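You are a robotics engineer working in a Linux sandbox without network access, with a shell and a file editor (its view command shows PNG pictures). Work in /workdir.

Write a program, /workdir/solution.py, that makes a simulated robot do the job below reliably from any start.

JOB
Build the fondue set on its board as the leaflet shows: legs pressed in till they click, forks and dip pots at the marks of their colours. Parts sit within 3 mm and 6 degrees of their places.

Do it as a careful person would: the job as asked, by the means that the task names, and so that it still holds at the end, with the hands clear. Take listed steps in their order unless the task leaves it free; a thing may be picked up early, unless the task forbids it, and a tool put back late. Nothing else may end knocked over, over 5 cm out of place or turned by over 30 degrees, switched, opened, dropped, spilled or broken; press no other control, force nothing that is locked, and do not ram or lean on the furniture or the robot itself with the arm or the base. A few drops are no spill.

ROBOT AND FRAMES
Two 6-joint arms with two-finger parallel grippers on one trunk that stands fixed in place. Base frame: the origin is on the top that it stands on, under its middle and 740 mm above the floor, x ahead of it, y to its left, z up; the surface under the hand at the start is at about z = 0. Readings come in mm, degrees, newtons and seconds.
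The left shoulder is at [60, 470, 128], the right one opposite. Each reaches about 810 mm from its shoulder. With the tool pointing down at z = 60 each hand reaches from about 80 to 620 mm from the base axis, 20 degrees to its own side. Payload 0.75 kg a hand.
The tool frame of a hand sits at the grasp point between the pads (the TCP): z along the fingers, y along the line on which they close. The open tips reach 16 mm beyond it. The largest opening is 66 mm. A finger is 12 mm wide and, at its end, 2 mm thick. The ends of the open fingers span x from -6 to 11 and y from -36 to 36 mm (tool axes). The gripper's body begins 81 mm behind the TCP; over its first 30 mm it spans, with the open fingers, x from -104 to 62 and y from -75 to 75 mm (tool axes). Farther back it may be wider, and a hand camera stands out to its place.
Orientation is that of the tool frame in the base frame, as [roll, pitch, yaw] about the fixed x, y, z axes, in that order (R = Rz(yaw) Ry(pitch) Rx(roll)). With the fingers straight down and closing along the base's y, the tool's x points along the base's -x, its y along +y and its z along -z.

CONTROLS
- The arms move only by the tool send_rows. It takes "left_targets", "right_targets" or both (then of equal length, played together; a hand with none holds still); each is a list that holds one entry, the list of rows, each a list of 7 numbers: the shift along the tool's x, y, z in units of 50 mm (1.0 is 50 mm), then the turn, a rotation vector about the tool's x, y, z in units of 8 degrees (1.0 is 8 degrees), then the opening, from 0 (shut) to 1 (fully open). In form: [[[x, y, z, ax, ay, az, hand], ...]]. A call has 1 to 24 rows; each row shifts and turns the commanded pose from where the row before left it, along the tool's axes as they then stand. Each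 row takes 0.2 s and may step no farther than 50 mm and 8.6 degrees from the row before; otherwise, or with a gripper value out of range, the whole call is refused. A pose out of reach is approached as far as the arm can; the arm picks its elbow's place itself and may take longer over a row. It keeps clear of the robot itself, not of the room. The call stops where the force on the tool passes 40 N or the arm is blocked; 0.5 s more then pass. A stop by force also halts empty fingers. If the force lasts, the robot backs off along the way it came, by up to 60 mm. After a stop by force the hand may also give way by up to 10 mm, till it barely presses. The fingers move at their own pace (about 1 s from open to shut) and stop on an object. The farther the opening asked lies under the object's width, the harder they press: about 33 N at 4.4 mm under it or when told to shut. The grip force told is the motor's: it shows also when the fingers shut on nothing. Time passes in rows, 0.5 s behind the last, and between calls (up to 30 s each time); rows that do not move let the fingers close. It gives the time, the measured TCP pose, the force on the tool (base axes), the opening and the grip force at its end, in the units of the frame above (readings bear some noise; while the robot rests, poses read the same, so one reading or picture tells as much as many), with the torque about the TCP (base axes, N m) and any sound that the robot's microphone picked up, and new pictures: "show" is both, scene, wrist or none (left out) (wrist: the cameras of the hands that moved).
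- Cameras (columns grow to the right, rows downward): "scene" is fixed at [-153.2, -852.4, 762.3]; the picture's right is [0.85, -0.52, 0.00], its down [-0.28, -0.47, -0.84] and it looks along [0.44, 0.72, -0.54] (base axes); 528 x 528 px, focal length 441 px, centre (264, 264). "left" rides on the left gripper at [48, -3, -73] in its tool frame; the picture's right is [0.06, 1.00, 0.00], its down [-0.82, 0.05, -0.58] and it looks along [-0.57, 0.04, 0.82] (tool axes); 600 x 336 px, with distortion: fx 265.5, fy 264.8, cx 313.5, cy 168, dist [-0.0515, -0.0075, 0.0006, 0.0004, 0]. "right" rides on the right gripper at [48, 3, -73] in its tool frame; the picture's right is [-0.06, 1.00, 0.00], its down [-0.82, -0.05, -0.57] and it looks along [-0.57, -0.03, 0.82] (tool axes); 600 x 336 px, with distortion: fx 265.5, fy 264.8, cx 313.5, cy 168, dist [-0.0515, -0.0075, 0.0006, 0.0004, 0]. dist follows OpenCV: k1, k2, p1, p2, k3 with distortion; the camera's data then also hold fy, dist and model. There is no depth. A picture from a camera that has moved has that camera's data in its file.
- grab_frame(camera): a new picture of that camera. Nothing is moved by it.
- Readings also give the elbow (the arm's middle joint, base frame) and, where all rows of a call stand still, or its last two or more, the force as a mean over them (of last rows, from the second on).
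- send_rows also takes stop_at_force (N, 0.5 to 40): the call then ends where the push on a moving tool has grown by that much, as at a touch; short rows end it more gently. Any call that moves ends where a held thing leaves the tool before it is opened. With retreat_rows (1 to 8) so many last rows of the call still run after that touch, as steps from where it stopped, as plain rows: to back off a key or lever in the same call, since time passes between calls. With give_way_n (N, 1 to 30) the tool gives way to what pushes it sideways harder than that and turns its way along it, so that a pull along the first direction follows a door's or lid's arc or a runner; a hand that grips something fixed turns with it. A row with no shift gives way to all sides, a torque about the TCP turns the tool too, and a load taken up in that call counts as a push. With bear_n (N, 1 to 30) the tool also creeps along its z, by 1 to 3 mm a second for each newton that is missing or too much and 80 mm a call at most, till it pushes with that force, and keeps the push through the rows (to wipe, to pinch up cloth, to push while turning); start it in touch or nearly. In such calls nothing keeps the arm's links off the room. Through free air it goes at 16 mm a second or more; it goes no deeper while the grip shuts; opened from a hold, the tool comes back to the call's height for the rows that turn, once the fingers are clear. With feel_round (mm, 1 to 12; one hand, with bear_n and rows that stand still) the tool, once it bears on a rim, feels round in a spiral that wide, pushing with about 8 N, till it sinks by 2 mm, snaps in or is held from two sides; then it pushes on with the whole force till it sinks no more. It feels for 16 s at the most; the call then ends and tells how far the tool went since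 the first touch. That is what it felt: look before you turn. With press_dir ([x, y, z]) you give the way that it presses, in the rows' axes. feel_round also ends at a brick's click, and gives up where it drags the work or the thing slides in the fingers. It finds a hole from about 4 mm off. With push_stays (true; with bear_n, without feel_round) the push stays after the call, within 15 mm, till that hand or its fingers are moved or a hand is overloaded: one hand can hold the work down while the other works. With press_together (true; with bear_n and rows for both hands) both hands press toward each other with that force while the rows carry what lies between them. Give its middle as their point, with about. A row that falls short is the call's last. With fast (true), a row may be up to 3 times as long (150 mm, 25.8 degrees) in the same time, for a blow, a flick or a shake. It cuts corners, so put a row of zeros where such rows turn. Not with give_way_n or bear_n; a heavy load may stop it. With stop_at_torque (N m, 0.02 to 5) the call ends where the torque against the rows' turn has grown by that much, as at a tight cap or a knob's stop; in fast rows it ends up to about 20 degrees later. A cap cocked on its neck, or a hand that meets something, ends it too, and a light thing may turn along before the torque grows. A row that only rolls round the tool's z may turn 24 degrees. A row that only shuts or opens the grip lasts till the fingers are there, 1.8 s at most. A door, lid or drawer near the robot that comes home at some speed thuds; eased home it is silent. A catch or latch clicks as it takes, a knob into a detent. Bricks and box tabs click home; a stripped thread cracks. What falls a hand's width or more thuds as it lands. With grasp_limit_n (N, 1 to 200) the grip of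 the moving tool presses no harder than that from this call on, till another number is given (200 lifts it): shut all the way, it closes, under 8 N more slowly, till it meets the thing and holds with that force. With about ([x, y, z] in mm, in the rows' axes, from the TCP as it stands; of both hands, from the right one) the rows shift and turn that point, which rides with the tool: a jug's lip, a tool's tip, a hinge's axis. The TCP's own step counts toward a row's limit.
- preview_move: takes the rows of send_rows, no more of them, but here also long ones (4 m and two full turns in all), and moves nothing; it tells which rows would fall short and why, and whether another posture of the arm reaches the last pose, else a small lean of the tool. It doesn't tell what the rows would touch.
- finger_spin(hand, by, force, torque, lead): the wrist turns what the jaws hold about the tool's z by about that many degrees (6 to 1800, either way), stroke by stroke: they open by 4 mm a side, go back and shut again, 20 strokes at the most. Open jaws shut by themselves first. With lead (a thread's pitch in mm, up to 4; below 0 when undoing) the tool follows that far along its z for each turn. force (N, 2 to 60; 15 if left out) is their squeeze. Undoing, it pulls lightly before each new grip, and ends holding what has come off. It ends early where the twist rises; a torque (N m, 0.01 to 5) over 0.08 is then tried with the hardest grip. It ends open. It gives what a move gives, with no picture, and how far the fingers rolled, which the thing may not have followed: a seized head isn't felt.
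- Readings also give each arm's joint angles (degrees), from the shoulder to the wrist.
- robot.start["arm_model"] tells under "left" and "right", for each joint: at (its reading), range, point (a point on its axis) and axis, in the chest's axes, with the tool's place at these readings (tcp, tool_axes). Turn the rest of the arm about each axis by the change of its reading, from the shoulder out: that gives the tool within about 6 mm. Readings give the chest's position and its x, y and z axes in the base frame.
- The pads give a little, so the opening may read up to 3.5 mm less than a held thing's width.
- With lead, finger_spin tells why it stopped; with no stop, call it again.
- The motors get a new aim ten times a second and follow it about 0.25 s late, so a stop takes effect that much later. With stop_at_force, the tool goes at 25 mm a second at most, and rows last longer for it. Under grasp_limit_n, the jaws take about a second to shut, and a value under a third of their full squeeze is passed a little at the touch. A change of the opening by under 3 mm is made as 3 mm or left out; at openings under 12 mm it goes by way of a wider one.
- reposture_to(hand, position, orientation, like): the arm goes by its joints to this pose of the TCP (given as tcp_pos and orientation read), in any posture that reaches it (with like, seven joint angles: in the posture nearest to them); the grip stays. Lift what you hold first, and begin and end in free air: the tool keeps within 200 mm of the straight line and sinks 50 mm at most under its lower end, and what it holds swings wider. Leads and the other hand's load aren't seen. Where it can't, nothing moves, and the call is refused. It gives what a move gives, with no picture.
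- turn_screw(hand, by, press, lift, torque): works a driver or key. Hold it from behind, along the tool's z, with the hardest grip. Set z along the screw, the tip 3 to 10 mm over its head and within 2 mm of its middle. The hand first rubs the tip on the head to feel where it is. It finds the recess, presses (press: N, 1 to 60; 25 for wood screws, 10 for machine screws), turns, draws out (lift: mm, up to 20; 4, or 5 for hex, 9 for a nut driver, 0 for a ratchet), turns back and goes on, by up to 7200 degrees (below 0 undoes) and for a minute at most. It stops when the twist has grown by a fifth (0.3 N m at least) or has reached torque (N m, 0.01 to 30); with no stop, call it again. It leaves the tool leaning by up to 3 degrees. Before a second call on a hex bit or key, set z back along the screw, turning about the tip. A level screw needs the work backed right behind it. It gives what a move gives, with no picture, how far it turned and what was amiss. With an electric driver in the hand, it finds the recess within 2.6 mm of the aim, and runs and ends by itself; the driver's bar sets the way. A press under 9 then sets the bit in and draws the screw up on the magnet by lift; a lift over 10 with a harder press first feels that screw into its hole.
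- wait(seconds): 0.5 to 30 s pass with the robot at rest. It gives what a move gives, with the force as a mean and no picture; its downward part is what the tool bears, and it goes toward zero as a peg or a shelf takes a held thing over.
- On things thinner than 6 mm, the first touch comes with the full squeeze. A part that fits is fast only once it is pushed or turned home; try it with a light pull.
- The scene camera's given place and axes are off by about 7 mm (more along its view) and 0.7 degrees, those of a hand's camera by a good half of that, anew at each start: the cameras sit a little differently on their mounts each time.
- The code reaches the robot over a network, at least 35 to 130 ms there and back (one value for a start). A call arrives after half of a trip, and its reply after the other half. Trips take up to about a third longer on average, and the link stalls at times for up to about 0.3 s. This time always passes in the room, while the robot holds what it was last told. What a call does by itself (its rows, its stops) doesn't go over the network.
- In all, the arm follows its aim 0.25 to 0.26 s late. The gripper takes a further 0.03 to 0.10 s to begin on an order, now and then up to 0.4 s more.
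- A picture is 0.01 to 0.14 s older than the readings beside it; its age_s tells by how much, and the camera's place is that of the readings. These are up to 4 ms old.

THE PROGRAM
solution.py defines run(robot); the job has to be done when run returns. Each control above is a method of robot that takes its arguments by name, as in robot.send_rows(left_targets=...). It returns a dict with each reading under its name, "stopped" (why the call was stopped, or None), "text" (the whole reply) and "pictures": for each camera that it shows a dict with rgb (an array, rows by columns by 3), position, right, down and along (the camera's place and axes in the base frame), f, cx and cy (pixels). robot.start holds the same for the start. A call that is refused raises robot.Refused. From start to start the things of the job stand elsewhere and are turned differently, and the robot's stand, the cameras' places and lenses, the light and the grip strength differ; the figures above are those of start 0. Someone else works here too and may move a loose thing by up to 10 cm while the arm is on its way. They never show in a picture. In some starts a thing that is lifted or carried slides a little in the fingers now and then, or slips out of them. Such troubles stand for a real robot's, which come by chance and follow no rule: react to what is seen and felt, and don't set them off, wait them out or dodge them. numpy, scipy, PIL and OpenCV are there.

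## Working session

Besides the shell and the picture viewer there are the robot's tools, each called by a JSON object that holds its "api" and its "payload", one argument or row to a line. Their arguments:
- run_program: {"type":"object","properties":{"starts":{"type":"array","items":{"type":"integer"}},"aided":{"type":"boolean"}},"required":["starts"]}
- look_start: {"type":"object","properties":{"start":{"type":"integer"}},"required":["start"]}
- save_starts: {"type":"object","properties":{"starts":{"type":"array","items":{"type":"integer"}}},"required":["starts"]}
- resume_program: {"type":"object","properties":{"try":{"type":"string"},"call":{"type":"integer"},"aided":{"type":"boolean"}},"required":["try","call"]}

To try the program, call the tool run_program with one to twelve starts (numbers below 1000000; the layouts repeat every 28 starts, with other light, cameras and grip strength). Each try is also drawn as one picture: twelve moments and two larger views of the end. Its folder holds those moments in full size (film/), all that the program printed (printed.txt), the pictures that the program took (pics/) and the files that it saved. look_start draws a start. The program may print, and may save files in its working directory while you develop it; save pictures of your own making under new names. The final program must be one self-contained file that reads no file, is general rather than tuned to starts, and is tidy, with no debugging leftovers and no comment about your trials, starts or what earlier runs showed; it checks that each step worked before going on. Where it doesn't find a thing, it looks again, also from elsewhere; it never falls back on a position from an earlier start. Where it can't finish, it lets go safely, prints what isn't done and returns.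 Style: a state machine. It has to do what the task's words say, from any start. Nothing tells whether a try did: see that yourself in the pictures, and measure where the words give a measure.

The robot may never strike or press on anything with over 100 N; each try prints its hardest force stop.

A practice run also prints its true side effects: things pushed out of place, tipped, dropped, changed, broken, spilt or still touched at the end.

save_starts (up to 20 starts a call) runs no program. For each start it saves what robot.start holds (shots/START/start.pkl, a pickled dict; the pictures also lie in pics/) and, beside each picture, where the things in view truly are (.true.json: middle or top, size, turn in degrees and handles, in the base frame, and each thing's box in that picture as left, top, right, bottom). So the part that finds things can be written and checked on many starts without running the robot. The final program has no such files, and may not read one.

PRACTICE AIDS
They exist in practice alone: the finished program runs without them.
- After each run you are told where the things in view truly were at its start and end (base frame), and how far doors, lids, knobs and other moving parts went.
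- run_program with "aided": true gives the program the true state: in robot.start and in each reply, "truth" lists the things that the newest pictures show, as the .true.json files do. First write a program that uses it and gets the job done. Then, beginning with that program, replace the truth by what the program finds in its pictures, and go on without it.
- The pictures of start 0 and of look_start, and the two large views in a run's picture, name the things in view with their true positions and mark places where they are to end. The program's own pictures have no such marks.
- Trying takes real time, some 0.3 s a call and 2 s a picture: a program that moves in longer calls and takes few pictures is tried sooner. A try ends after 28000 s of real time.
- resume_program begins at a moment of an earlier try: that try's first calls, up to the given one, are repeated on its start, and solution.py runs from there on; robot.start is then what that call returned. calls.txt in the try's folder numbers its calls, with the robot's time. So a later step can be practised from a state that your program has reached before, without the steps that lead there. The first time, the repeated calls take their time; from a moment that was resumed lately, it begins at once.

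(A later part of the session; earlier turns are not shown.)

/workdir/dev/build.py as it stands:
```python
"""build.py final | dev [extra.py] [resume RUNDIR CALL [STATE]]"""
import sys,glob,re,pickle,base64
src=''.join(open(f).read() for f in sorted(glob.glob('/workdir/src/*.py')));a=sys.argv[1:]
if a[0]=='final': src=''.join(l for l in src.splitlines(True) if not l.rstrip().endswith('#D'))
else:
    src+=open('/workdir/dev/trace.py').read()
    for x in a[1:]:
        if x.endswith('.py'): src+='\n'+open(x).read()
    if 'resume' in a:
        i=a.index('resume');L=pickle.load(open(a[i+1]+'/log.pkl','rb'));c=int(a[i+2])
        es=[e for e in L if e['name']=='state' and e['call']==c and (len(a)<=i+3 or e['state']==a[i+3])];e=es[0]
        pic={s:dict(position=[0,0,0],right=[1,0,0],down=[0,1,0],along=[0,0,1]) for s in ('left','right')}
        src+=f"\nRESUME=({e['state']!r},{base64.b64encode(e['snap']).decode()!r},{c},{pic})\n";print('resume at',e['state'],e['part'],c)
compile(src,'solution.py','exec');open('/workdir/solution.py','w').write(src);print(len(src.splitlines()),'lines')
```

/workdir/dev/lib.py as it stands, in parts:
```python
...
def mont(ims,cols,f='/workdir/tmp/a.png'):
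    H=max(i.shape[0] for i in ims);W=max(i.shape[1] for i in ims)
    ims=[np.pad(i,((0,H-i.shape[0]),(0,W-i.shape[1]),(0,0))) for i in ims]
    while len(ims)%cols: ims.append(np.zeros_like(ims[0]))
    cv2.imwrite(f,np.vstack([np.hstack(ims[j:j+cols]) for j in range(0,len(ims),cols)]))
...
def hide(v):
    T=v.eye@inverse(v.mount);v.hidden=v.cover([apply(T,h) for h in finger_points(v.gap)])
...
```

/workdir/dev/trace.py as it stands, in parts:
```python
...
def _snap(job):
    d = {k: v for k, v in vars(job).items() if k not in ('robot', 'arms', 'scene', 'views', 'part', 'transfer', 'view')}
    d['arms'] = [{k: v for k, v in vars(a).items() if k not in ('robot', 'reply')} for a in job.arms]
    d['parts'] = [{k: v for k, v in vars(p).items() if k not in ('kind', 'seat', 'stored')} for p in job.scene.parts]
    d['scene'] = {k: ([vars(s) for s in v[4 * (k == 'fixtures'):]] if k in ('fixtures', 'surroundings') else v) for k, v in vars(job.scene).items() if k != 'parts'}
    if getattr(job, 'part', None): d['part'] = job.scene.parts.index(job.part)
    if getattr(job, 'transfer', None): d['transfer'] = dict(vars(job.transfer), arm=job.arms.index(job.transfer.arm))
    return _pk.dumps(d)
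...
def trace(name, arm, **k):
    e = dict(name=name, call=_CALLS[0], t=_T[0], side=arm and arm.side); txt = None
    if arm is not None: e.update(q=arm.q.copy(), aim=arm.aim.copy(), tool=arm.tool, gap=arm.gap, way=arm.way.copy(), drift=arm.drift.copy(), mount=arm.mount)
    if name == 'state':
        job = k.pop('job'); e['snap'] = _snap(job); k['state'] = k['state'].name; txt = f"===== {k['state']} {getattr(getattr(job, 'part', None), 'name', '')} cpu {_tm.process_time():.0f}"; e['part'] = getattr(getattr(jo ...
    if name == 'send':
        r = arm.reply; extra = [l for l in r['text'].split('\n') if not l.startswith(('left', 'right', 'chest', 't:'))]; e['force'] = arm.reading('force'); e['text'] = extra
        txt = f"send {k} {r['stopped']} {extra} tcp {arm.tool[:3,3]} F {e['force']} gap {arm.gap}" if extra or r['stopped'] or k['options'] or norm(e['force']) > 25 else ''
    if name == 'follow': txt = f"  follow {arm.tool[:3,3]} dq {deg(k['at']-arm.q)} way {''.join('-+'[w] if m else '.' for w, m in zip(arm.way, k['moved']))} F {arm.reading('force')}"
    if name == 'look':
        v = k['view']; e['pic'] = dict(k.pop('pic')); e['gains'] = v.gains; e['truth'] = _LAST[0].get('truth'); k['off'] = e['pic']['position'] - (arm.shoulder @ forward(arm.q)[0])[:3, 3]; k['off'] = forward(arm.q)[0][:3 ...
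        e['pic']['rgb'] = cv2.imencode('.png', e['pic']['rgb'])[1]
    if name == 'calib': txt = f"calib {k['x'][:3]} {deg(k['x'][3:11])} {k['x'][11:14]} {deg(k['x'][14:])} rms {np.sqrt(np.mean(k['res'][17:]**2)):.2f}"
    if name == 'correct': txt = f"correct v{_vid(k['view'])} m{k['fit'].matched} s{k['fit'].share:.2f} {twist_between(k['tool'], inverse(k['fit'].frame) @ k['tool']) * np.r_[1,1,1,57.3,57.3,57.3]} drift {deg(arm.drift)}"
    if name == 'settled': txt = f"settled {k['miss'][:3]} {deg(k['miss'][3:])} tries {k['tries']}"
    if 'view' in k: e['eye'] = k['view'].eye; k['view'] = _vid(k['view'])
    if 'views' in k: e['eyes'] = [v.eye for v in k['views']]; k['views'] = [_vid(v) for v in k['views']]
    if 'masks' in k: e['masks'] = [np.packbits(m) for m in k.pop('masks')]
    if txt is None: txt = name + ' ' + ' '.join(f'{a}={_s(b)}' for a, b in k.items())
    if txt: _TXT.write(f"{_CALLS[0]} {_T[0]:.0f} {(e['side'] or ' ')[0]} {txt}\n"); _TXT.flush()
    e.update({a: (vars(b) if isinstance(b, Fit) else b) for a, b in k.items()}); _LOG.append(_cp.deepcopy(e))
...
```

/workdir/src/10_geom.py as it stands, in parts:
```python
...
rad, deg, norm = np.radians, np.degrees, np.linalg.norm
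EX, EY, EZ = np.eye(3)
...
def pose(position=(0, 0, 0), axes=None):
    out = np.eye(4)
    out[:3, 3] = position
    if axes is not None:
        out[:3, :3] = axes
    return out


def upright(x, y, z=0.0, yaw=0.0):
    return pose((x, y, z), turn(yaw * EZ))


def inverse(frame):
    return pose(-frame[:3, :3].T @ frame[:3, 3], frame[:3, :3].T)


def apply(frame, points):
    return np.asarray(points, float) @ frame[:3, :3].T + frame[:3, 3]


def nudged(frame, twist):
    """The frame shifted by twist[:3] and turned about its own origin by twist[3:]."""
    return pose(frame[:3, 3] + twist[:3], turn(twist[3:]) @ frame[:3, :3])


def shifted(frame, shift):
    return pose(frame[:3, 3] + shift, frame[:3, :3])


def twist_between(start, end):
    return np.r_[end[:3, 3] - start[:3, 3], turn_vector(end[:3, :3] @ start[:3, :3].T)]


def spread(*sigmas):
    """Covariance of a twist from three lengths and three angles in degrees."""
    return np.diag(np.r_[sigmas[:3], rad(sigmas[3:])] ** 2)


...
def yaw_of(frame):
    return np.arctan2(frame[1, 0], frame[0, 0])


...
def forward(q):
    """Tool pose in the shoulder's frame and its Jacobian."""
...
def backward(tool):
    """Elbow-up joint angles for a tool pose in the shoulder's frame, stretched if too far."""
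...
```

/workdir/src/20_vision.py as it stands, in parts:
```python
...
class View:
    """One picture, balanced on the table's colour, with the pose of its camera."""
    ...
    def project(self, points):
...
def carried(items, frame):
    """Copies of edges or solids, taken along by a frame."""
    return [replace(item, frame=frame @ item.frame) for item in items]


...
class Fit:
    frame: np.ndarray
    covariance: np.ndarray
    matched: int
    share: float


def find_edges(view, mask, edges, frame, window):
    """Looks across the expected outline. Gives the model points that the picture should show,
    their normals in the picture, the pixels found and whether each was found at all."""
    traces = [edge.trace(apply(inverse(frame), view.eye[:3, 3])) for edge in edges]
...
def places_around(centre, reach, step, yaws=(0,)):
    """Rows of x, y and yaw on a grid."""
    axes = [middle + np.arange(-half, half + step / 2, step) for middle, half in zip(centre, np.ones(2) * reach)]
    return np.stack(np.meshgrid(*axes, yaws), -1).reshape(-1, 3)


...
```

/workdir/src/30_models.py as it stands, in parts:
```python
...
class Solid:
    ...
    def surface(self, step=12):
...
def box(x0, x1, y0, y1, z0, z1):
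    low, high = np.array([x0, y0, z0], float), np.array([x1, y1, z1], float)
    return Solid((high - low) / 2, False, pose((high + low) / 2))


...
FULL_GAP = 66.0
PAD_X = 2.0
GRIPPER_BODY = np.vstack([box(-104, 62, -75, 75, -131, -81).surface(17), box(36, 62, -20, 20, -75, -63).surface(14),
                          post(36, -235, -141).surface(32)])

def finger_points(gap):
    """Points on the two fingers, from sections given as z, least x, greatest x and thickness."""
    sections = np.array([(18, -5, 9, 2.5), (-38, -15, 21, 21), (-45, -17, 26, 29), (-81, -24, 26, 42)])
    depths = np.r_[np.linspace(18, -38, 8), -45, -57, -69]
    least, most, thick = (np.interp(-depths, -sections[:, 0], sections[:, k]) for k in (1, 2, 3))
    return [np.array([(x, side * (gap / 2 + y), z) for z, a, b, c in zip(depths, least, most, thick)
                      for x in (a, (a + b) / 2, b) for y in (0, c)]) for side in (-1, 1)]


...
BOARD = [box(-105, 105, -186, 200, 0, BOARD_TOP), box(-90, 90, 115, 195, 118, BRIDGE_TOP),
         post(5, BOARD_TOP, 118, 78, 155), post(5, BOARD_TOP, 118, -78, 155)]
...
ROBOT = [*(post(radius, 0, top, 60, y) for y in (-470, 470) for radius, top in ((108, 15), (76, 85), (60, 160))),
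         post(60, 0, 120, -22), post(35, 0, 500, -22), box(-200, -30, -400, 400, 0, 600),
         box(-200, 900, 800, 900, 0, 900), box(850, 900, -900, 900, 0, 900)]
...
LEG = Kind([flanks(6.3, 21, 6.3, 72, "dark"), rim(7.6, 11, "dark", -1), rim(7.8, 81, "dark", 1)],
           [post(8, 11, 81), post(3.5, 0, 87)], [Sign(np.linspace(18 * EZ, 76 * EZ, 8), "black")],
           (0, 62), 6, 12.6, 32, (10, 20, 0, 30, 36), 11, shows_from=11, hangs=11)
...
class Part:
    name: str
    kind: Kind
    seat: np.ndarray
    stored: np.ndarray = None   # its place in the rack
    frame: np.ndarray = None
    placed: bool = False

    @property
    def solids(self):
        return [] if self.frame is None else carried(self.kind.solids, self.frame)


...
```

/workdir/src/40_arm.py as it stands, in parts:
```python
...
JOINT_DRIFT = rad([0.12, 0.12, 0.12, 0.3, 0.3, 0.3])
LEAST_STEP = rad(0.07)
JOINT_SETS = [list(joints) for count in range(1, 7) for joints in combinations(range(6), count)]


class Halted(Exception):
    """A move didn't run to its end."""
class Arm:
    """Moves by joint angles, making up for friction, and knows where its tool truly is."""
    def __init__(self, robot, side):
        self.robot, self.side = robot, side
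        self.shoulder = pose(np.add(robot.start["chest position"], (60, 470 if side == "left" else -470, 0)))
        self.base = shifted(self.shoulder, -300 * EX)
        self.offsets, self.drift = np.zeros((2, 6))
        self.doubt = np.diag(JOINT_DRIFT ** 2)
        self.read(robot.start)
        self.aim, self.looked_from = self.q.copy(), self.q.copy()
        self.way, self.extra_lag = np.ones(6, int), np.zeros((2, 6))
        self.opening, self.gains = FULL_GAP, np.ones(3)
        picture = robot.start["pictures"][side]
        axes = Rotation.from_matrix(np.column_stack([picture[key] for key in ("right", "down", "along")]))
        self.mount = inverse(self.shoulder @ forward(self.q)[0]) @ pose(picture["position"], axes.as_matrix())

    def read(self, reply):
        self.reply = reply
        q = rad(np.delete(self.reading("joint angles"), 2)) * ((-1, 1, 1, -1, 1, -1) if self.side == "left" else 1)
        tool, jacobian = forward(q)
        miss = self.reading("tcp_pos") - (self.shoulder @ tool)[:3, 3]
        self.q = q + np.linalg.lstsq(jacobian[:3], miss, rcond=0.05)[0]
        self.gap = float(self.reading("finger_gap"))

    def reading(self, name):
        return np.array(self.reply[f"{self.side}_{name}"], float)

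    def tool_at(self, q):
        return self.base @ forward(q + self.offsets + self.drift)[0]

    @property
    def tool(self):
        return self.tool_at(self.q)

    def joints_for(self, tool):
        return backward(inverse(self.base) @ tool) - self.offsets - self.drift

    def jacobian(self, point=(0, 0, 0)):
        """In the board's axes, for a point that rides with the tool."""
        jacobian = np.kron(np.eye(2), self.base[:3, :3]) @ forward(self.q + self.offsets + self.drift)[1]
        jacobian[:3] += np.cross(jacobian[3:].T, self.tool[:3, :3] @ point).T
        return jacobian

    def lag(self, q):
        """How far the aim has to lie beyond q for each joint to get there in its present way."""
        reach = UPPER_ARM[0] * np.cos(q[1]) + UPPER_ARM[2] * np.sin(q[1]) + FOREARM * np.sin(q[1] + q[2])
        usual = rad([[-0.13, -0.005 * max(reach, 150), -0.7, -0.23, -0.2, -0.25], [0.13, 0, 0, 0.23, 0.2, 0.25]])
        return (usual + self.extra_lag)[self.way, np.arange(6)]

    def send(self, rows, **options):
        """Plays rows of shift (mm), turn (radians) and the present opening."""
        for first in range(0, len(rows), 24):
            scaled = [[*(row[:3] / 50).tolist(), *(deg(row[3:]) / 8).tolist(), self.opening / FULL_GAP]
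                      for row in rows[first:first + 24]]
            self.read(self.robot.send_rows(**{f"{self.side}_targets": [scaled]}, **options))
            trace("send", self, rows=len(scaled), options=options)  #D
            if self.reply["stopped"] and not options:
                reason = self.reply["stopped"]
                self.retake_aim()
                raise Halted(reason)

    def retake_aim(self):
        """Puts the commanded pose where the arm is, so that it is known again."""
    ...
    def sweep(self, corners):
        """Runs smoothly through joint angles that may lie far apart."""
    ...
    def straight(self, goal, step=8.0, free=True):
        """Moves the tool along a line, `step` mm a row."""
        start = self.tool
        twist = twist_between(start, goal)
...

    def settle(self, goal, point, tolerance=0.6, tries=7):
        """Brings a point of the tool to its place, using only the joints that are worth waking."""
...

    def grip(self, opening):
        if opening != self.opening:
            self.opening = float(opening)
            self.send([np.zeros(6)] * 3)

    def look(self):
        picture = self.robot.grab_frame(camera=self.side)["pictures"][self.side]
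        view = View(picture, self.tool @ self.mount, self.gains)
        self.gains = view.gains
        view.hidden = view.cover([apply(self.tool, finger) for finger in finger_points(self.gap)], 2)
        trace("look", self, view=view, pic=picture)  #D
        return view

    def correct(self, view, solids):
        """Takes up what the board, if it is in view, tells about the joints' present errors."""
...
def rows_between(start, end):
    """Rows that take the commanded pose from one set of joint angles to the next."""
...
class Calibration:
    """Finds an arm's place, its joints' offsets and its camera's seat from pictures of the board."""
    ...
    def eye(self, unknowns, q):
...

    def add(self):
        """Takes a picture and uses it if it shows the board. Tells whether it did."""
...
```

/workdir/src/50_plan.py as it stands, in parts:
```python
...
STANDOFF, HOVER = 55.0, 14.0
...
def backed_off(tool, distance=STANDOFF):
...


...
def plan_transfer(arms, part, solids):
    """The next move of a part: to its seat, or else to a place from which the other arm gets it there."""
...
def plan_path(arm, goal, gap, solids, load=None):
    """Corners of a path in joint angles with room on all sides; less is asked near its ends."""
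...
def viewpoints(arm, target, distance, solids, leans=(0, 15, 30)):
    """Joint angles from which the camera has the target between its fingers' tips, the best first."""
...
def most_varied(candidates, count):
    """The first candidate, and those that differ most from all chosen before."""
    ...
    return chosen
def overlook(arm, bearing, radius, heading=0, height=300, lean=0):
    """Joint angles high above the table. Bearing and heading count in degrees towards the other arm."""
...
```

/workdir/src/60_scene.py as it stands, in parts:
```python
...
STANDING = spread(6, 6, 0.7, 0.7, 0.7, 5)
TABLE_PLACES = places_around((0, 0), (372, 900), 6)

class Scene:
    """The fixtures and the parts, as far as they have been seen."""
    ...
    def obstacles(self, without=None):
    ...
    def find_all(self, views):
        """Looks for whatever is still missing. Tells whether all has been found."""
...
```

View /workdir/tmp/a.png

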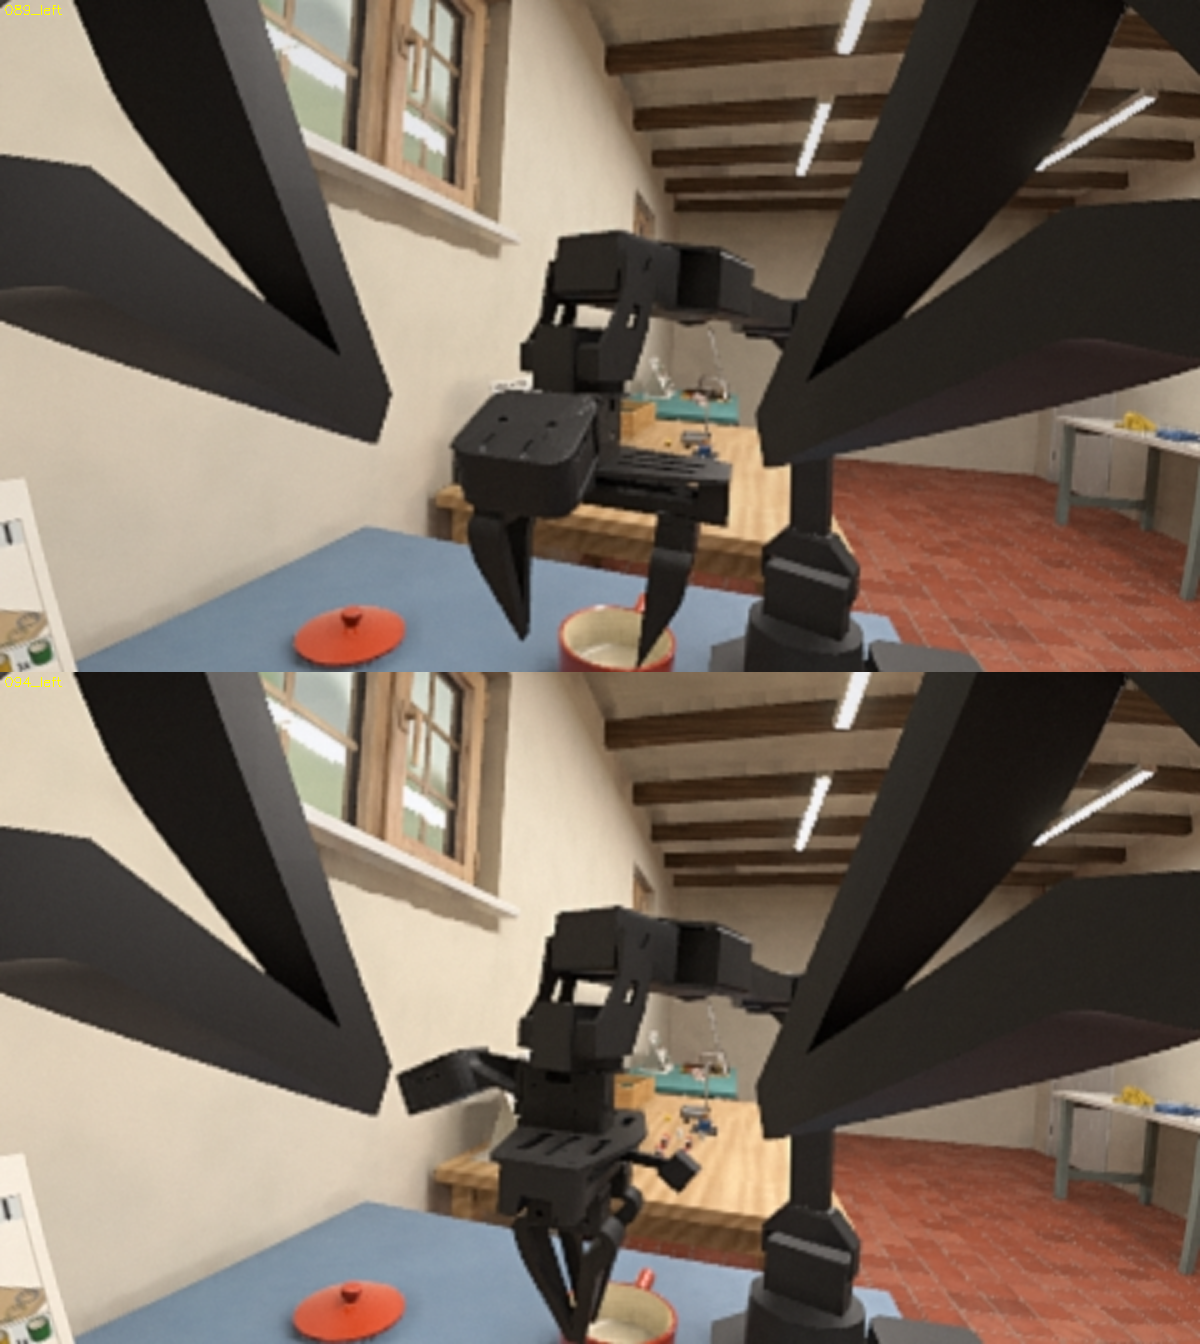

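```bash
cd /workdir; export OMP_NUM_THREADS=1 OPENBLAS_NUM_THREADS=1; cat >> dev/lib.py <<'E'
def load(run):
    L=pickle.load(open(f'/workdir/runs/{run}/log.pkl','rb'));V={}
    for e in L:
        if e['name']=='look':
            v=View(dict(e['pic'],rgb=cv2.imdecode(e['pic']['rgb'],1)),e['eye'],e['gains']);v.mount=e['mount'];v.gap=e['gap'];v.e=e;hide(v);V[e['view']]=v
    return L,V
def campose(p): return pose(p['position'],Rotation.from_matrix(np.column_stack([p[k] for k in ('right','down','along')])).as_matrix())
E
python3 - <<'E'
import sys;sys.path.insert(0,'dev')
from lib import *
for run in ('008_start0','008_start21'):
  L,V=load(run)
  for s,y in (('left',470),('right',-470)):
    es=[v.e for v in V.values() if v.e['side']==s][1:];S=pose((60,y+.1,128.2))
    Ms=[inverse(S@forward(e['q'])[0])@campose(e['pic']) for e in es];M=nudged(Ms[0],np.mean([twist_between(Ms[0],m) for m in Ms],0))
    D=np.array([deg(backward(inverse(S)@campose(e['pic'])@inverse(M))-e['q']) for e in es]);W=np.array([e['way'] for e in es])*2-1
    print(run,s,M[:3,3],'std',D.std(0).round(3),'max',abs(D).max(0).round(3),'way',(D*W).mean(0).round(3))
E
cat > tmp/grip.py <<'E'
import sys;sys.path.insert(0,'dev')
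from lib import *
B=[box(-26,26,-75,75,-105,-81),box(-104,-26,-30,30,-150,-95),box(20,62,-10,10,-95,-63),box(-26,26,-32,32,-175,-105)]
ims=[]
for run in ('008_start0','008_start26'):
  L,V=load(run);P=[e for e in L if e['name']=='pose']
  for p,k in zip(P,sorted(V)[-2:]):
    v=V[k];sc=4;im=cv2.resize(np.clip(255*(v.rgb/255)**.55,0,255).astype(np.uint8)[...,::-1],None,fx=sc,fy=sc,interpolation=cv2.INTER_CUBIC)
    for b,c in zip(B,[(0,255,0),(0,0,255),(255,0,0),(0,255,255)]):
        C=np.array(list(product((-1,1),repeat=3)));U=(v.project(apply(p['tool']@b.frame,C*b.half))+.5)*sc-.5
        for i,j in combinations(range(8),2):
            if abs(C[i]-C[j]).sum()==2: cv2.line(im,tuple(U[i].astype(int).tolist()),tuple(U[j].astype(int).tolist()),c,1)
    c=v.project(apply(p['tool'],(0,0,-100)))*sc
    ims.append(cv2.getRectSubPix(im,(760,760),(float(c[0]),float(c[1])))[::-1,::-1].copy());print(apply(inverse(p['tool']),v.eye[:3,3]))
mont(ims,2)
E
rm tmp/a.png; python3 tmp/grip.py
```

```text
008_start0 left [ 47.65  -3.06 -72.61] std [0.04 0.12 0.2  0.06 0.12 0.06] max [0.13 0.38 0.68 0.18 0.37 0.16] way [-0.    0.09  0.11 -0.01  0.03  0.  ]
008_start0 right [ 47.67   2.84 -72.48] std [0.04 0.04 0.09 0.05 0.11 0.06] max [0.07 0.1  0.2  0.13 0.36 0.12] way [-0.01  0.02  0.03  0.01  0.09  0.01]
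008_start21 left [ 47.36  -3.1  -72.42] std [0.08 0.07 0.09 0.1  0.06 0.07] max [0.17 0.15 0.19 0.26 0.11 0.17] way [0.   0.03 0.06 0.04 0.03 0.01]
008_start21 right [ 47.86   2.94 -72.36] std [0.03 0.04 0.05 0.05 0.04 0.05] max [0.09 0.09 0.12 0.18 0.11 0.12] way [ 0.01  0.01  0.    0.04  0.   -0.01]
[-281.12   78.39 -162.78]
[  77.88  280.83 -162.16]
[-282.83   72.98 -163.38]
[  69.02  282.33 -160.67]
```

View /workdir/tmp/a.png

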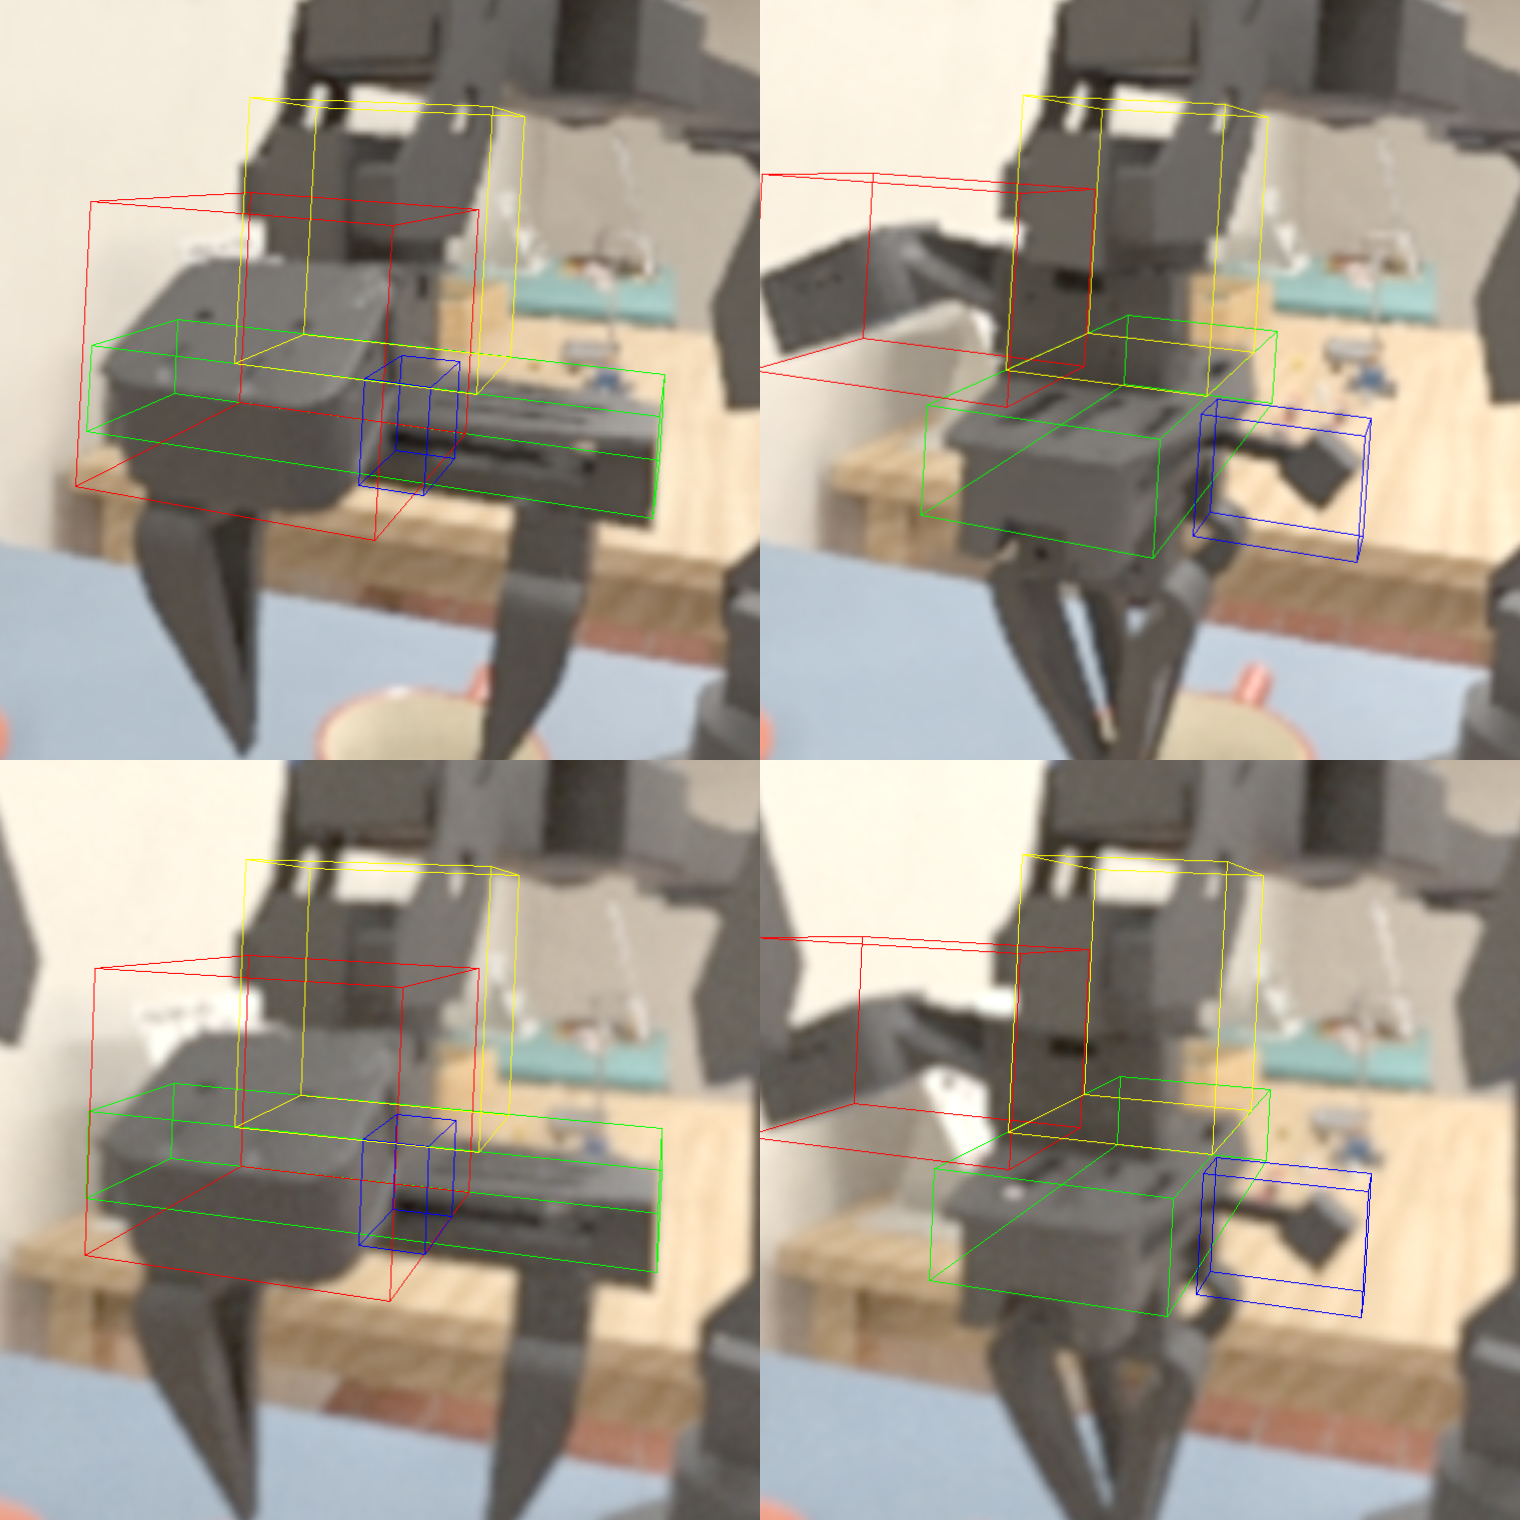

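```bash
cd /workdir; export OMP_NUM_THREADS=1 OPENBLAS_NUM_THREADS=1; python3 - <<'E'
s=open('src/30_models.py').read()
a=s.index('GRIPPER_BODY =');b=s.index('def finger_points')
s=s[:a]+'''GRIPPER_BODY = np.vstack([solid.surface(step) for solid, step in (
    (box(-25, 25, -75, 75, -106, -79), 14), (box(-105, -39, -28, 28, -140, -96), 16),
    (box(36, 62, -12, 12, -92, -66), 14), (box(-32, 26, -34, 34, -235, -125), 30))])


'''+s[b:]
open('src/30_models.py','w').write(s)
s=open('src/40_arm.py').read()
s=s.replace('''        picture = robot.start["pictures"][side]
        axes = Rotation.from_matrix(np.column_stack([picture[key] for key in ("right", "down", "along")]))
        self.mount = inverse(self.shoulder @ forward(self.q)[0]) @ pose(picture["position"], axes.as_matrix())
''','''        self.told_mount = inverse(forward(self.q)[0]) @ self.told_eye(robot.start["pictures"][side])
        self.mount, self.looks = self.told_mount, 1

    def told_eye(self, picture):
        axes = Rotation.from_matrix(np.column_stack([picture[key] for key in ("right", "down", "along")]))
        return inverse(self.shoulder) @ pose(picture["position"], axes.as_matrix())
''')
s=s.replace('''    def look(self):
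        picture = self.robot.grab_frame(camera=self.side)["pictures"][self.side]
''','''    def look(self):
        """Takes a picture. The camera's pose that comes with it is the finest reading of the joints."""
        picture = self.robot.grab_frame(camera=self.side)["pictures"][self.side]
        eye, self.looks = self.told_eye(picture), self.looks + 1
        change = twist_between(self.told_mount, inverse(forward(self.q)[0]) @ eye)
        if norm(change[:3]) < 1:
            self.told_mount = nudged(self.told_mount, change / self.looks)
        self.q = backward(eye @ inverse(self.told_mount))
''')
s=s.replace('''    def grip(self, opening):''','''    def push(self, goal, point, force):
        """Aims so far beyond a pose that the soft joints press there with a force (N) at a point of the tool."""
        torques = self.jacobian(point)[:3].T @ force / 1000
        q = self.joints_for(goal)
        self.way = (torques > 0).astype(int)
        path = np.linspace(self.aim, q + self.lag(q) + torques / STIFFNESS, 5)
        self.aim = path[-1]
        self.send([row for start, end in zip(path, path[1:]) for row in rows_between(start, end)] + [np.zeros(6)])

    def grip(self, opening):''')
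s=s.replace('''LEAST_STEP = rad(0.07)
''','''LEAST_STEP = rad(0.07)
STIFFNESS = np.array([43.0, 265.0, 227.0, 10.0, 37.0, 10.4])    # N m per radian
''')
s=s.replace('''            if self.reply["stopped"] and not options:''','''            self.heard += self.reply["text"]
            if self.reply["stopped"]:''').replace("self.opening, self.gains = FULL_GAP, np.ones(3)","self.opening, self.gains, self.heard = FULL_GAP, np.ones(3), \"\"")
s=s.replace('''    def joints_for(self, tool):''','''    @property
    def solids(self):
        """A box round the arm as it stands."""
        plane = self.base @ upright(0, 0, 0, self.q[0])
        reach, _, height = apply(inverse(plane), self.tool[:3, 3])
        return carried([box(-150, reach + 105, -85, 85, height - 25, 400)], plane)

    def joints_for(self, tool):''')
open('src/40_arm.py','w').write(s)
s=open('dev/trace.py').read()
s=s.replace("e['force'] = arm.reading('force');","e['force'] = arm.reading('force'); e['torque'] = arm.reading('ft_torque'); e['gf'] = arm.reading('grasp_force');")
s=s.replace("if k not in ('robot', 'reply')}","if k not in ('robot', 'reply', 'heard')}")
s=s.replace("; k['off'] = e['pic']['position'] - (arm.shoulder @ forward(arm.q)[0])[:3, 3]; k['off'] = forward(arm.q)[0][:3, :3].T @ k['off']","; txt = ''")
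open('dev/trace.py','w').write(s)
E
cat > src/70_job.py <<'E'


# ---------------------------------------------------------------- the job

SURVEY_ROUNDS = [[(75, 250, 0), (40, 300, 0), (5, 300, 0), (-30, 260, 0)],
                 [(-25, 380, 10), (5, 400, 0), (35, 400, -30), (65, 380, 25)],
                 [(80, 180, 10), (30, 180, 0), (-30, 180, -30), (-10, 400, 70)]]
FIRST_LOOKS = [(25, 260, 55), (50, 330, 25), (15, 300, 85), (0, 260, 80), (60, 380, 10)]
UNKNOWN_ROOM = [box(-400, 400, -900, 900, 0, 180), box(130, 400, -900, 900, 0, 300)]
MOST_TRIES = 8


class State(Enum):
    CALIBRATE = auto()
    SURVEY = auto()
    CHOOSE = auto()
    SEARCH = auto()
    PLAN = auto()
    APPROACH = auto()
    GRASP = auto()
    LIFT = auto()
    CARRY = auto()
    INSERT = auto()
    PRESS = auto()
    RELEASE = auto()
    VERIFY = auto()
    RECOVER = auto()
    FINISH = auto()


class Job:
    """The state machine. Each state is the method of its name and returns the next state."""

    def __init__(self, robot):
        self.robot = robot
        self.arms = [Arm(robot, "left"), Arm(robot, "right")]
        self.scene = Scene()
        self.views = []
        self.part = self.transfer = None
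        self.held = None    # the part's frame in the tool's, while it is gripped

    def run(self, state=State.CALIBRATE):
        while state is not None:
            trace("state", None, state=state, job=self)  #D
            try:
                state = getattr(self, state.name.lower())()
            except (Halted, self.robot.Refused) as reason:
                print(f"Stopped in {state.name}: {reason}")
                trace("halt", None, reason=reason)  #D
                state = None if state is State.FINISH else State.RECOVER

    # ------------------------------------------------------------ helpers

    @property
    def arm(self):
        return self.transfer.arm

    def travel(self, arm, goal):
        other, = (other for other in self.arms if other is not arm)
        loaded = self.held is not None and arm is self.arm
        solids = self.scene.obstacles(self.part if loaded else None) + other.solids
        load = apply(self.held, np.vstack([solid.surface() for solid in self.part.kind.solids])) if loaded else None
        corners = plan_path(arm, goal, max(arm.gap, arm.opening), solids, load)
        if corners is None:
            raise Halted("no free way")
        arm.sweep(corners)

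    def park(self, arm):
        home = overlook(arm, -10, 230)
        if abs(arm.q - home).max() > 0.2:
            self.travel(arm, home)

    def observe(self, prior):
        """Looks at the part where it should stand. Tells whether it is there, and notes its frame."""
        view = self.arm.look()
        self.arm.correct(view, self.scene.solids())
        fit = self.scene.fit(self.part, [view], self.part.frame, prior)
        if fit.good:
            self.part.frame = fit.frame
        return fit.good

    def observe_held(self):
        """Looks at the part between the fingers. Tells whether it is there, and notes how it lies."""
        arm, part = self.arm, self.part
        view = arm.look()
        part.frame = arm.tool @ self.held
        arm.correct(view, self.scene.solids())
        axes = np.kron(np.eye(2), arm.tool[:3, :3])
        fit = self.scene.fit(part, [view], arm.tool @ self.held, axes @ IN_HAND @ axes.T,
                             apply(arm.tool, (PAD_X, 0, part.kind.depth)))
        trace("held", arm, change=twist_between(self.held, inverse(arm.tool) @ fit.frame) * np.r_[1, 1, 1, 57.3, 57.3, 57.3], good=fit.good)  #D
        if fit.good:
            part.frame, self.held = fit.frame, inverse(arm.tool) @ fit.frame
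        return fit.good

    def holding(self):
        return abs(self.arm.gap - self.part.kind.width + 1.5) < 4

    def tool_for(self, height):
        """The tool's pose that has the held part so high above its goal."""
        return shifted(self.transfer.goal, height * EZ) @ inverse(self.held)

    # ------------------------------------------------------------ states

    def calibrate(self):
        for arm in sorted(self.arms, key=lambda arm: -abs(arm.q[0])):
            arm.retake_aim()
            arm.sweep([overlook(arm, -10, 230)])
        for arm in self.arms:
            arm.send([np.zeros(6)])
            calibration = Calibration(arm)
            for station in FIRST_LOOKS:
                arm.sweep([overlook(arm, *station)])
                if calibration.add() and len(calibration.sightings) > 1:
                    break
            if not calibration.sightings:
                print(f"The {arm.side} arm's camera didn't find the board.")
                return State.FINISH
            around = carried(ROBOT, arm.base @ inverse(arm.shoulder)) + BOARD + UNKNOWN_ROOM
            target = np.array([0, 90, 70] if arm.side == "left" else [0, -90, 20])
            candidates = [q for distance in (280, 340, 400)
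                          for q in viewpoints(arm, target, distance, around, (0, 12, -12, 25))]
            for q in sorted(most_varied(candidates, 6), key=lambda q: q[5]):
                arm.sweep(plan_path(arm, q, FULL_GAP, around) or [arm.q])
                calibration.add()
            self.views += calibration.finish()
            arm.sweep(plan_path(arm, overlook(arm, -10, 230), FULL_GAP, around) or [arm.q])
        left, right = (arm.base[:2, 3] for arm in self.arms)
        heading = np.arctan2(right[0] - left[0], left[1] - right[1])
        self.scene.surroundings = carried(ROBOT, upright(*(left + right) / 2, 0, heading) @ upright(-60, 0))
        return State.SURVEY

    def survey(self):
        for stations in SURVEY_ROUNDS:
            for arm in self.arms:
                for station in stations:
                    arm.sweep([overlook(arm, *station)])
                    self.views.append(arm.look())
                arm.sweep([overlook(arm, -10, 230)])
            if self.scene.find_all(self.views):
                break
        return State.CHOOSE

    def choose(self):
        self.part = next((part for part in self.scene.parts if not part.placed), None)
        return State.FINISH if self.part is None else State.PLAN

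    def search(self):
        part = self.part
        last, part.frame, views = part.frame, None, []
        if last is None:
            return State.FINISH
        arm = min(self.arms, key=lambda arm: norm(arm.base[:2, 3] - last[:2, 3]))
        self.park(self.arms[arm is self.arms[0]])
        for q in most_varied(viewpoints(arm, last[:3, 3], 330, self.scene.obstacles()), 3):
            self.travel(arm, q)
            views.append(arm.look())
            part.frame = self.scene.search(part, views, places_around(last[:2, 3], 140, 4), last[2, 3])
            if part.frame is not None:
                return State.PLAN
        return State.FINISH

    def plan(self):
        part = self.part
        part.tries += 1
        if part.tries > MOST_TRIES:
            return State.FINISH
        if part.frame is None:
            return State.SEARCH
        transfer = plan_transfer(self.arms, part, self.scene.obstacles(part))
        if transfer is None:
            print(f"No way to handle the {part.name}.")
            return State.FINISH
        self.transfer = transfer
        return State.APPROACH

    def approach(self):
        arm, part = self.arm, self.part
        self.park(self.arms[arm is self.arms[0]])
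        arm.grip(part.kind.opening)
        planned = part.frame
        self.travel(arm, arm.joints_for(backed_off(planned @ self.transfer.grasp)))
        if not self.observe(NEARBY):
            return State.SEARCH
        return State.GRASP if norm(part.frame[:3, 3] - planned[:3, 3]) < 8 else State.PLAN

    def grasp(self):
        arm, part, kind = self.arm, self.part, self.part.kind
        pinch = (PAD_X, 0, kind.depth)
        arm.straight(backed_off(part.frame @ self.transfer.grasp, 34))
        if not self.observe(NEARBY):
            return State.SEARCH
        tool = part.frame @ self.transfer.grasp
        arm.settle(backed_off(tool, 30), pinch, 1.0)
        arm.straight(tool)
        arm.settle(tool, pinch, 0.7)
        arm.grip(0)
        self.held = inverse(arm.tool) @ part.frame
        return State.LIFT if self.holding() and self.observe_held() else State.RECOVER

    def lift(self):
        arm, kind = self.arm, self.part.kind
        arm.straight(shifted(upright(*self.part.frame[:3, 3], yaw_of(self.part.frame)), (kind.sink + HOVER) * EZ)
                     @ inverse(self.held))
        return State.CARRY if self.holding() and self.observe_held() else State.RECOVER

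    def carry(self):
        self.travel(self.arm, self.arm.joints_for(self.tool_for(self.part.kind.sink + HOVER)))
        return State.INSERT if self.holding() and self.observe_held() else State.RECOVER

    def insert(self):
        arm, kind = self.arm, self.part.kind
        arm.straight(self.tool_for(kind.sink + 5), 4)
        for _ in range(3):
            arm.settle(self.tool_for(kind.sink + 4), self.held[:3, 3], 0.5)
            if not self.observe_held():
                return State.RECOVER
            if norm((self.part.frame - self.transfer.goal)[:2, 3]) < 0.6:
                break
        arm.straight(self.tool_for(max(kind.sink - 12, 0)), 3, free=False)
        self.observe_held()
        if kind.sink > 12:
            arm.straight(self.tool_for(0), 8, free=False)
            self.observe_held()
        return State.PRESS if kind is LEG and self.transfer.final else State.RELEASE

    def press(self):
        arm = self.arm
        arm.heard = ""
        for force in (5, 10, 15, 20, 25, 30):
            arm.push(self.tool_for(0), (PAD_X, 0, LEG.depth), -force * EZ)
            self.observe_held()
            if "click" in arm.heard:
                break
        arm.push(arm.tool, (0, 0, 0), 0 * EZ)
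        return State.RELEASE

    def release(self):
        arm = self.arm
        self.part.frame, self.held = arm.tool @ self.held, None
        arm.grip(self.part.kind.opening)
        arm.straight(backed_off(arm.tool))
        return State.VERIFY

    def verify(self):
        part = self.part
        if not self.observe(SET_DOWN):
            return State.SEARCH
        trace("verify", None, part=part.name, miss=twist_between(self.transfer.goal, part.frame) * np.r_[1, 1, 1, 57.3, 57.3, 57.3])  #D
        part.placed = self.transfer.final
        return State.CHOOSE

    def recover(self):
        return State.FINISH

    def finish(self):
        for part in self.scene.parts:
            if not part.placed:
                print(f"Not done: the {part.name} isn't in its place.")
                break
        for arm in self.arms:
            self.park(arm)


def run(robot):
    Job(robot).run()
E
python3 - <<'E'
s=open('/workdir/src/60_scene.py').read()
s=s.replace('''TABLE_PLACES''','''NEARBY = spread(5, 5, 1.5, 0.8, 0.8, 3)
SET_DOWN = spread(3, 3, 3, 3, 3, 2)
IN_HAND = spread(2, 1, 2, 2, 3, 1.5)
TABLE_PLACES''',1)
open('/workdir/src/60_scene.py','w').write(s)
s=open('/workdir/src/20_vision.py').read()
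s=s.replace('''    share: float
''','''    share: float

    @property
    def good(self):
        return self.matched >= 18 and self.share > 0.45
''')
open('/workdir/src/20_vision.py','w').write(s)
s=open('/workdir/src/30_models.py').read()
s=s.replace('''    placed: bool = False
''','''    placed: bool = False
    tries: int = 0
''')
open('/workdir/src/30_models.py','w').write(s)
E
python3 dev/build.py dev
```

```text
1556 lines
```

{"api": "run_program", "payload": {
  "starts": [0,10],
  "aided": true
}}

```text
start 0: the program ran to its end; ended at 322 s after 196 calls; force stops 0; side effects: none; picture: runs/009_start0/film.png
truly, at the start (base frame, mm): red fondue fork middle [304.0, 581.0, 106.0], turned -70.0 degrees; yellow fondue fork middle [338.0, 636.0, 106.0], turned -70.0 degrees; green fondue fork middle [351.0, 598.0, 106.0], turned -70.0 degrees; blue fondue fork middle [244.0, 602.0, 106.0], turned -70.0 degrees; white fondue fork middle [257.0, 564.0, 106.0], turned -70.0 degrees; purple fondue fork middle [291.0, 619.0, 106.0], turned -70.0 degrees; trivet ring middle [233.0, 382.0, 21.0], turned -90.0 degrees; spirit burner middle [73.0, 134.0, 18.0], turned 108.0 degrees; brass snuffer middle [454.0, 390.0, 12.0], turned -90.0 degrees; fondue pot middle [259.0, -430.0, 32.0], turned 173.0 degrees; fondue pot lid middle [588.0, -366.0, 20.0], turned 120.0 degrees; green dip pot middle [457.0, -236.0, 19.0], turned -179.0 degrees; yellow dip pot middle [67.0, -268.0, 19.0], turned 101.0 degrees; blue dip pot middle [340.0, -208.0, 19.0], turned -62.0 degrees; burner stand leg middle [263.0, 519.0, 53.0], turned -70.0 degrees; burner stand leg middle [319.0, 540.0, 53.0], turned -70.0 degrees
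truly, at the end (base frame, mm): red fondue fork middle [304.0, 581.0, 106.0], turned -70.0 degrees; yellow fondue fork middle [338.0, 636.0, 106.0], turned -70.0 degrees; green fondue fork middle [351.0, 598.0, 106.0], turned -70.0 degrees; blue fondue fork middle [243.0, 602.0, 106.0], turned -70.0 degrees; white fondue fork middle [257.0, 564.0, 106.0], turned -70.0 degrees; purple fondue fork middle [290.0, 619.0, 106.0], turned -70.0 degrees; trivet ring middle [233.0, 382.0, 21.0], turned -90.0 degrees; spirit burner middle [319.0, 49.0, 29.0], turned 120.0 degrees; brass snuffer middle [317.0, 49.0, 52.0], turned -165.0 degrees; fondue pot middle [259.0, -430.0, 32.0], turned 173.0 degrees; fondue pot lid middle [588.0, -366.0, 20.0], turned 120.0 degrees; green dip pot middle [457.0, -236.0, 19.0], turned -179.0 degrees; yellow dip pot middle [67.0, -268.0, 19.0], turned 101.0 degrees; blue dip pot middle [340.0, -208.0, 19.0], turned -62.0 degrees; burner stand leg middle [263.0, 519.0, 53.0], turned -70.0 degrees; burner stand leg middle [319.0, 540.0, 53.0], turned -70.0 degrees
Not done: the leg 1 isn't in its place.

start 10: the program crashed; ended at 179 s after 87 calls; force stops 0; side effects: none; picture: runs/009_start10/film.png
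truly, at the start (base frame, mm): red fondue fork middle [393.0, 426.0, 106.0], turned -92.0 degrees; green fondue fork middle [443.0, 424.0, 106.0], turned -92.0 degrees; blue fondue fork middle [345.0, 468.0, 106.0], turned -92.0 degrees; white fondue fork middle [343.0, 428.0, 106.0], turned -92.0 degrees; purple fondue fork middle [395.0, 466.0, 106.0], turned -92.0 degrees; trivet ring middle [162.0, 258.0, 21.0], turned -101.0 degrees; spirit burner middle [284.0, 593.0, 18.0], turned -76.0 degrees; brass snuffer middle [429.0, 283.0, 12.0], turned -39.0 degrees; fondue pot middle [298.0, -533.0, 32.0], turned -108.0 degrees; fondue pot lid middle [586.0, -435.0, 20.0], turned 49.0 degrees; green dip pot middle [448.0, -314.0, 19.0], turned -103.0 degrees; yellow dip pot middle [86.0, -210.0, 19.0], turned -163.0 degrees; blue dip pot middle [319.0, -362.0, 19.0], turned -89.0 degrees; burner stand leg middle [331.0, 384.0, 53.0], turned -92.0 degrees; burner stand leg middle [391.0, 382.0, 53.0], turned -92.0 degrees; burner stand leg middle [451.0, 379.0, 53.0], turned -92.0 degrees
truly, at the end (base frame, mm): red fondue fork middle [393.0, 426.0, 106.0], turned -92.0 degrees; yellow fondue fork middle [445.0, 464.0, 106.0], turned -92.0 degrees; green fondue fork middle [443.0, 424.0, 106.0], turned -92.0 degrees; blue fondue fork middle [345.0, 468.0, 106.0], turned -92.0 degrees; white fondue fork middle [343.0, 428.0, 106.0], turned -92.0 degrees; purple fondue fork middle [395.0, 466.0, 106.0], turned -92.0 degrees; trivet ring middle [162.0, 258.0, 21.0], turned -101.0 degrees; spirit burner middle [268.0, 584.0, 18.0], turned -76.0 degrees; brass snuffer middle [429.0, 283.0, 12.0], turned -39.0 degrees; fondue pot middle [298.0, -533.0, 32.0],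 turned -108.0 degrees; fondue pot lid middle [586.0, -435.0, 20.0], turned 49.0 degrees; green dip pot middle [448.0, -314.0, 19.0], turned -103.0 degrees; yellow dip pot middle [86.0, -210.0, 19.0], turned -163.0 degrees; blue dip pot middle [319.0, -362.0, 19.0], turned -89.0 degrees; burner stand leg middle [331.0, 384.0, 53.0], turned -92.0 degrees; burner stand leg middle [391.0, 382.0, 53.0], turned -92.0 degrees
Stopped in CARRY: stopped in row 7 (left hand): the held thing left the tool; the commanded pose is now the measured one
Not done: the burner isn't in its place.
Traceback (most recent call last):
  File "solution.py", line 1556, in run
    _pk.dump(_LOG, open('log.pkl', 'wb')); _TXT.flush()
    ~~~~~~~~^^^^^^^^^^^^^^^^^^^^^^^^^^^^^
_pickle.PicklingError: Can't pickle <class '<run_path>.Halted'>: import of module '<run_path>' failed
```

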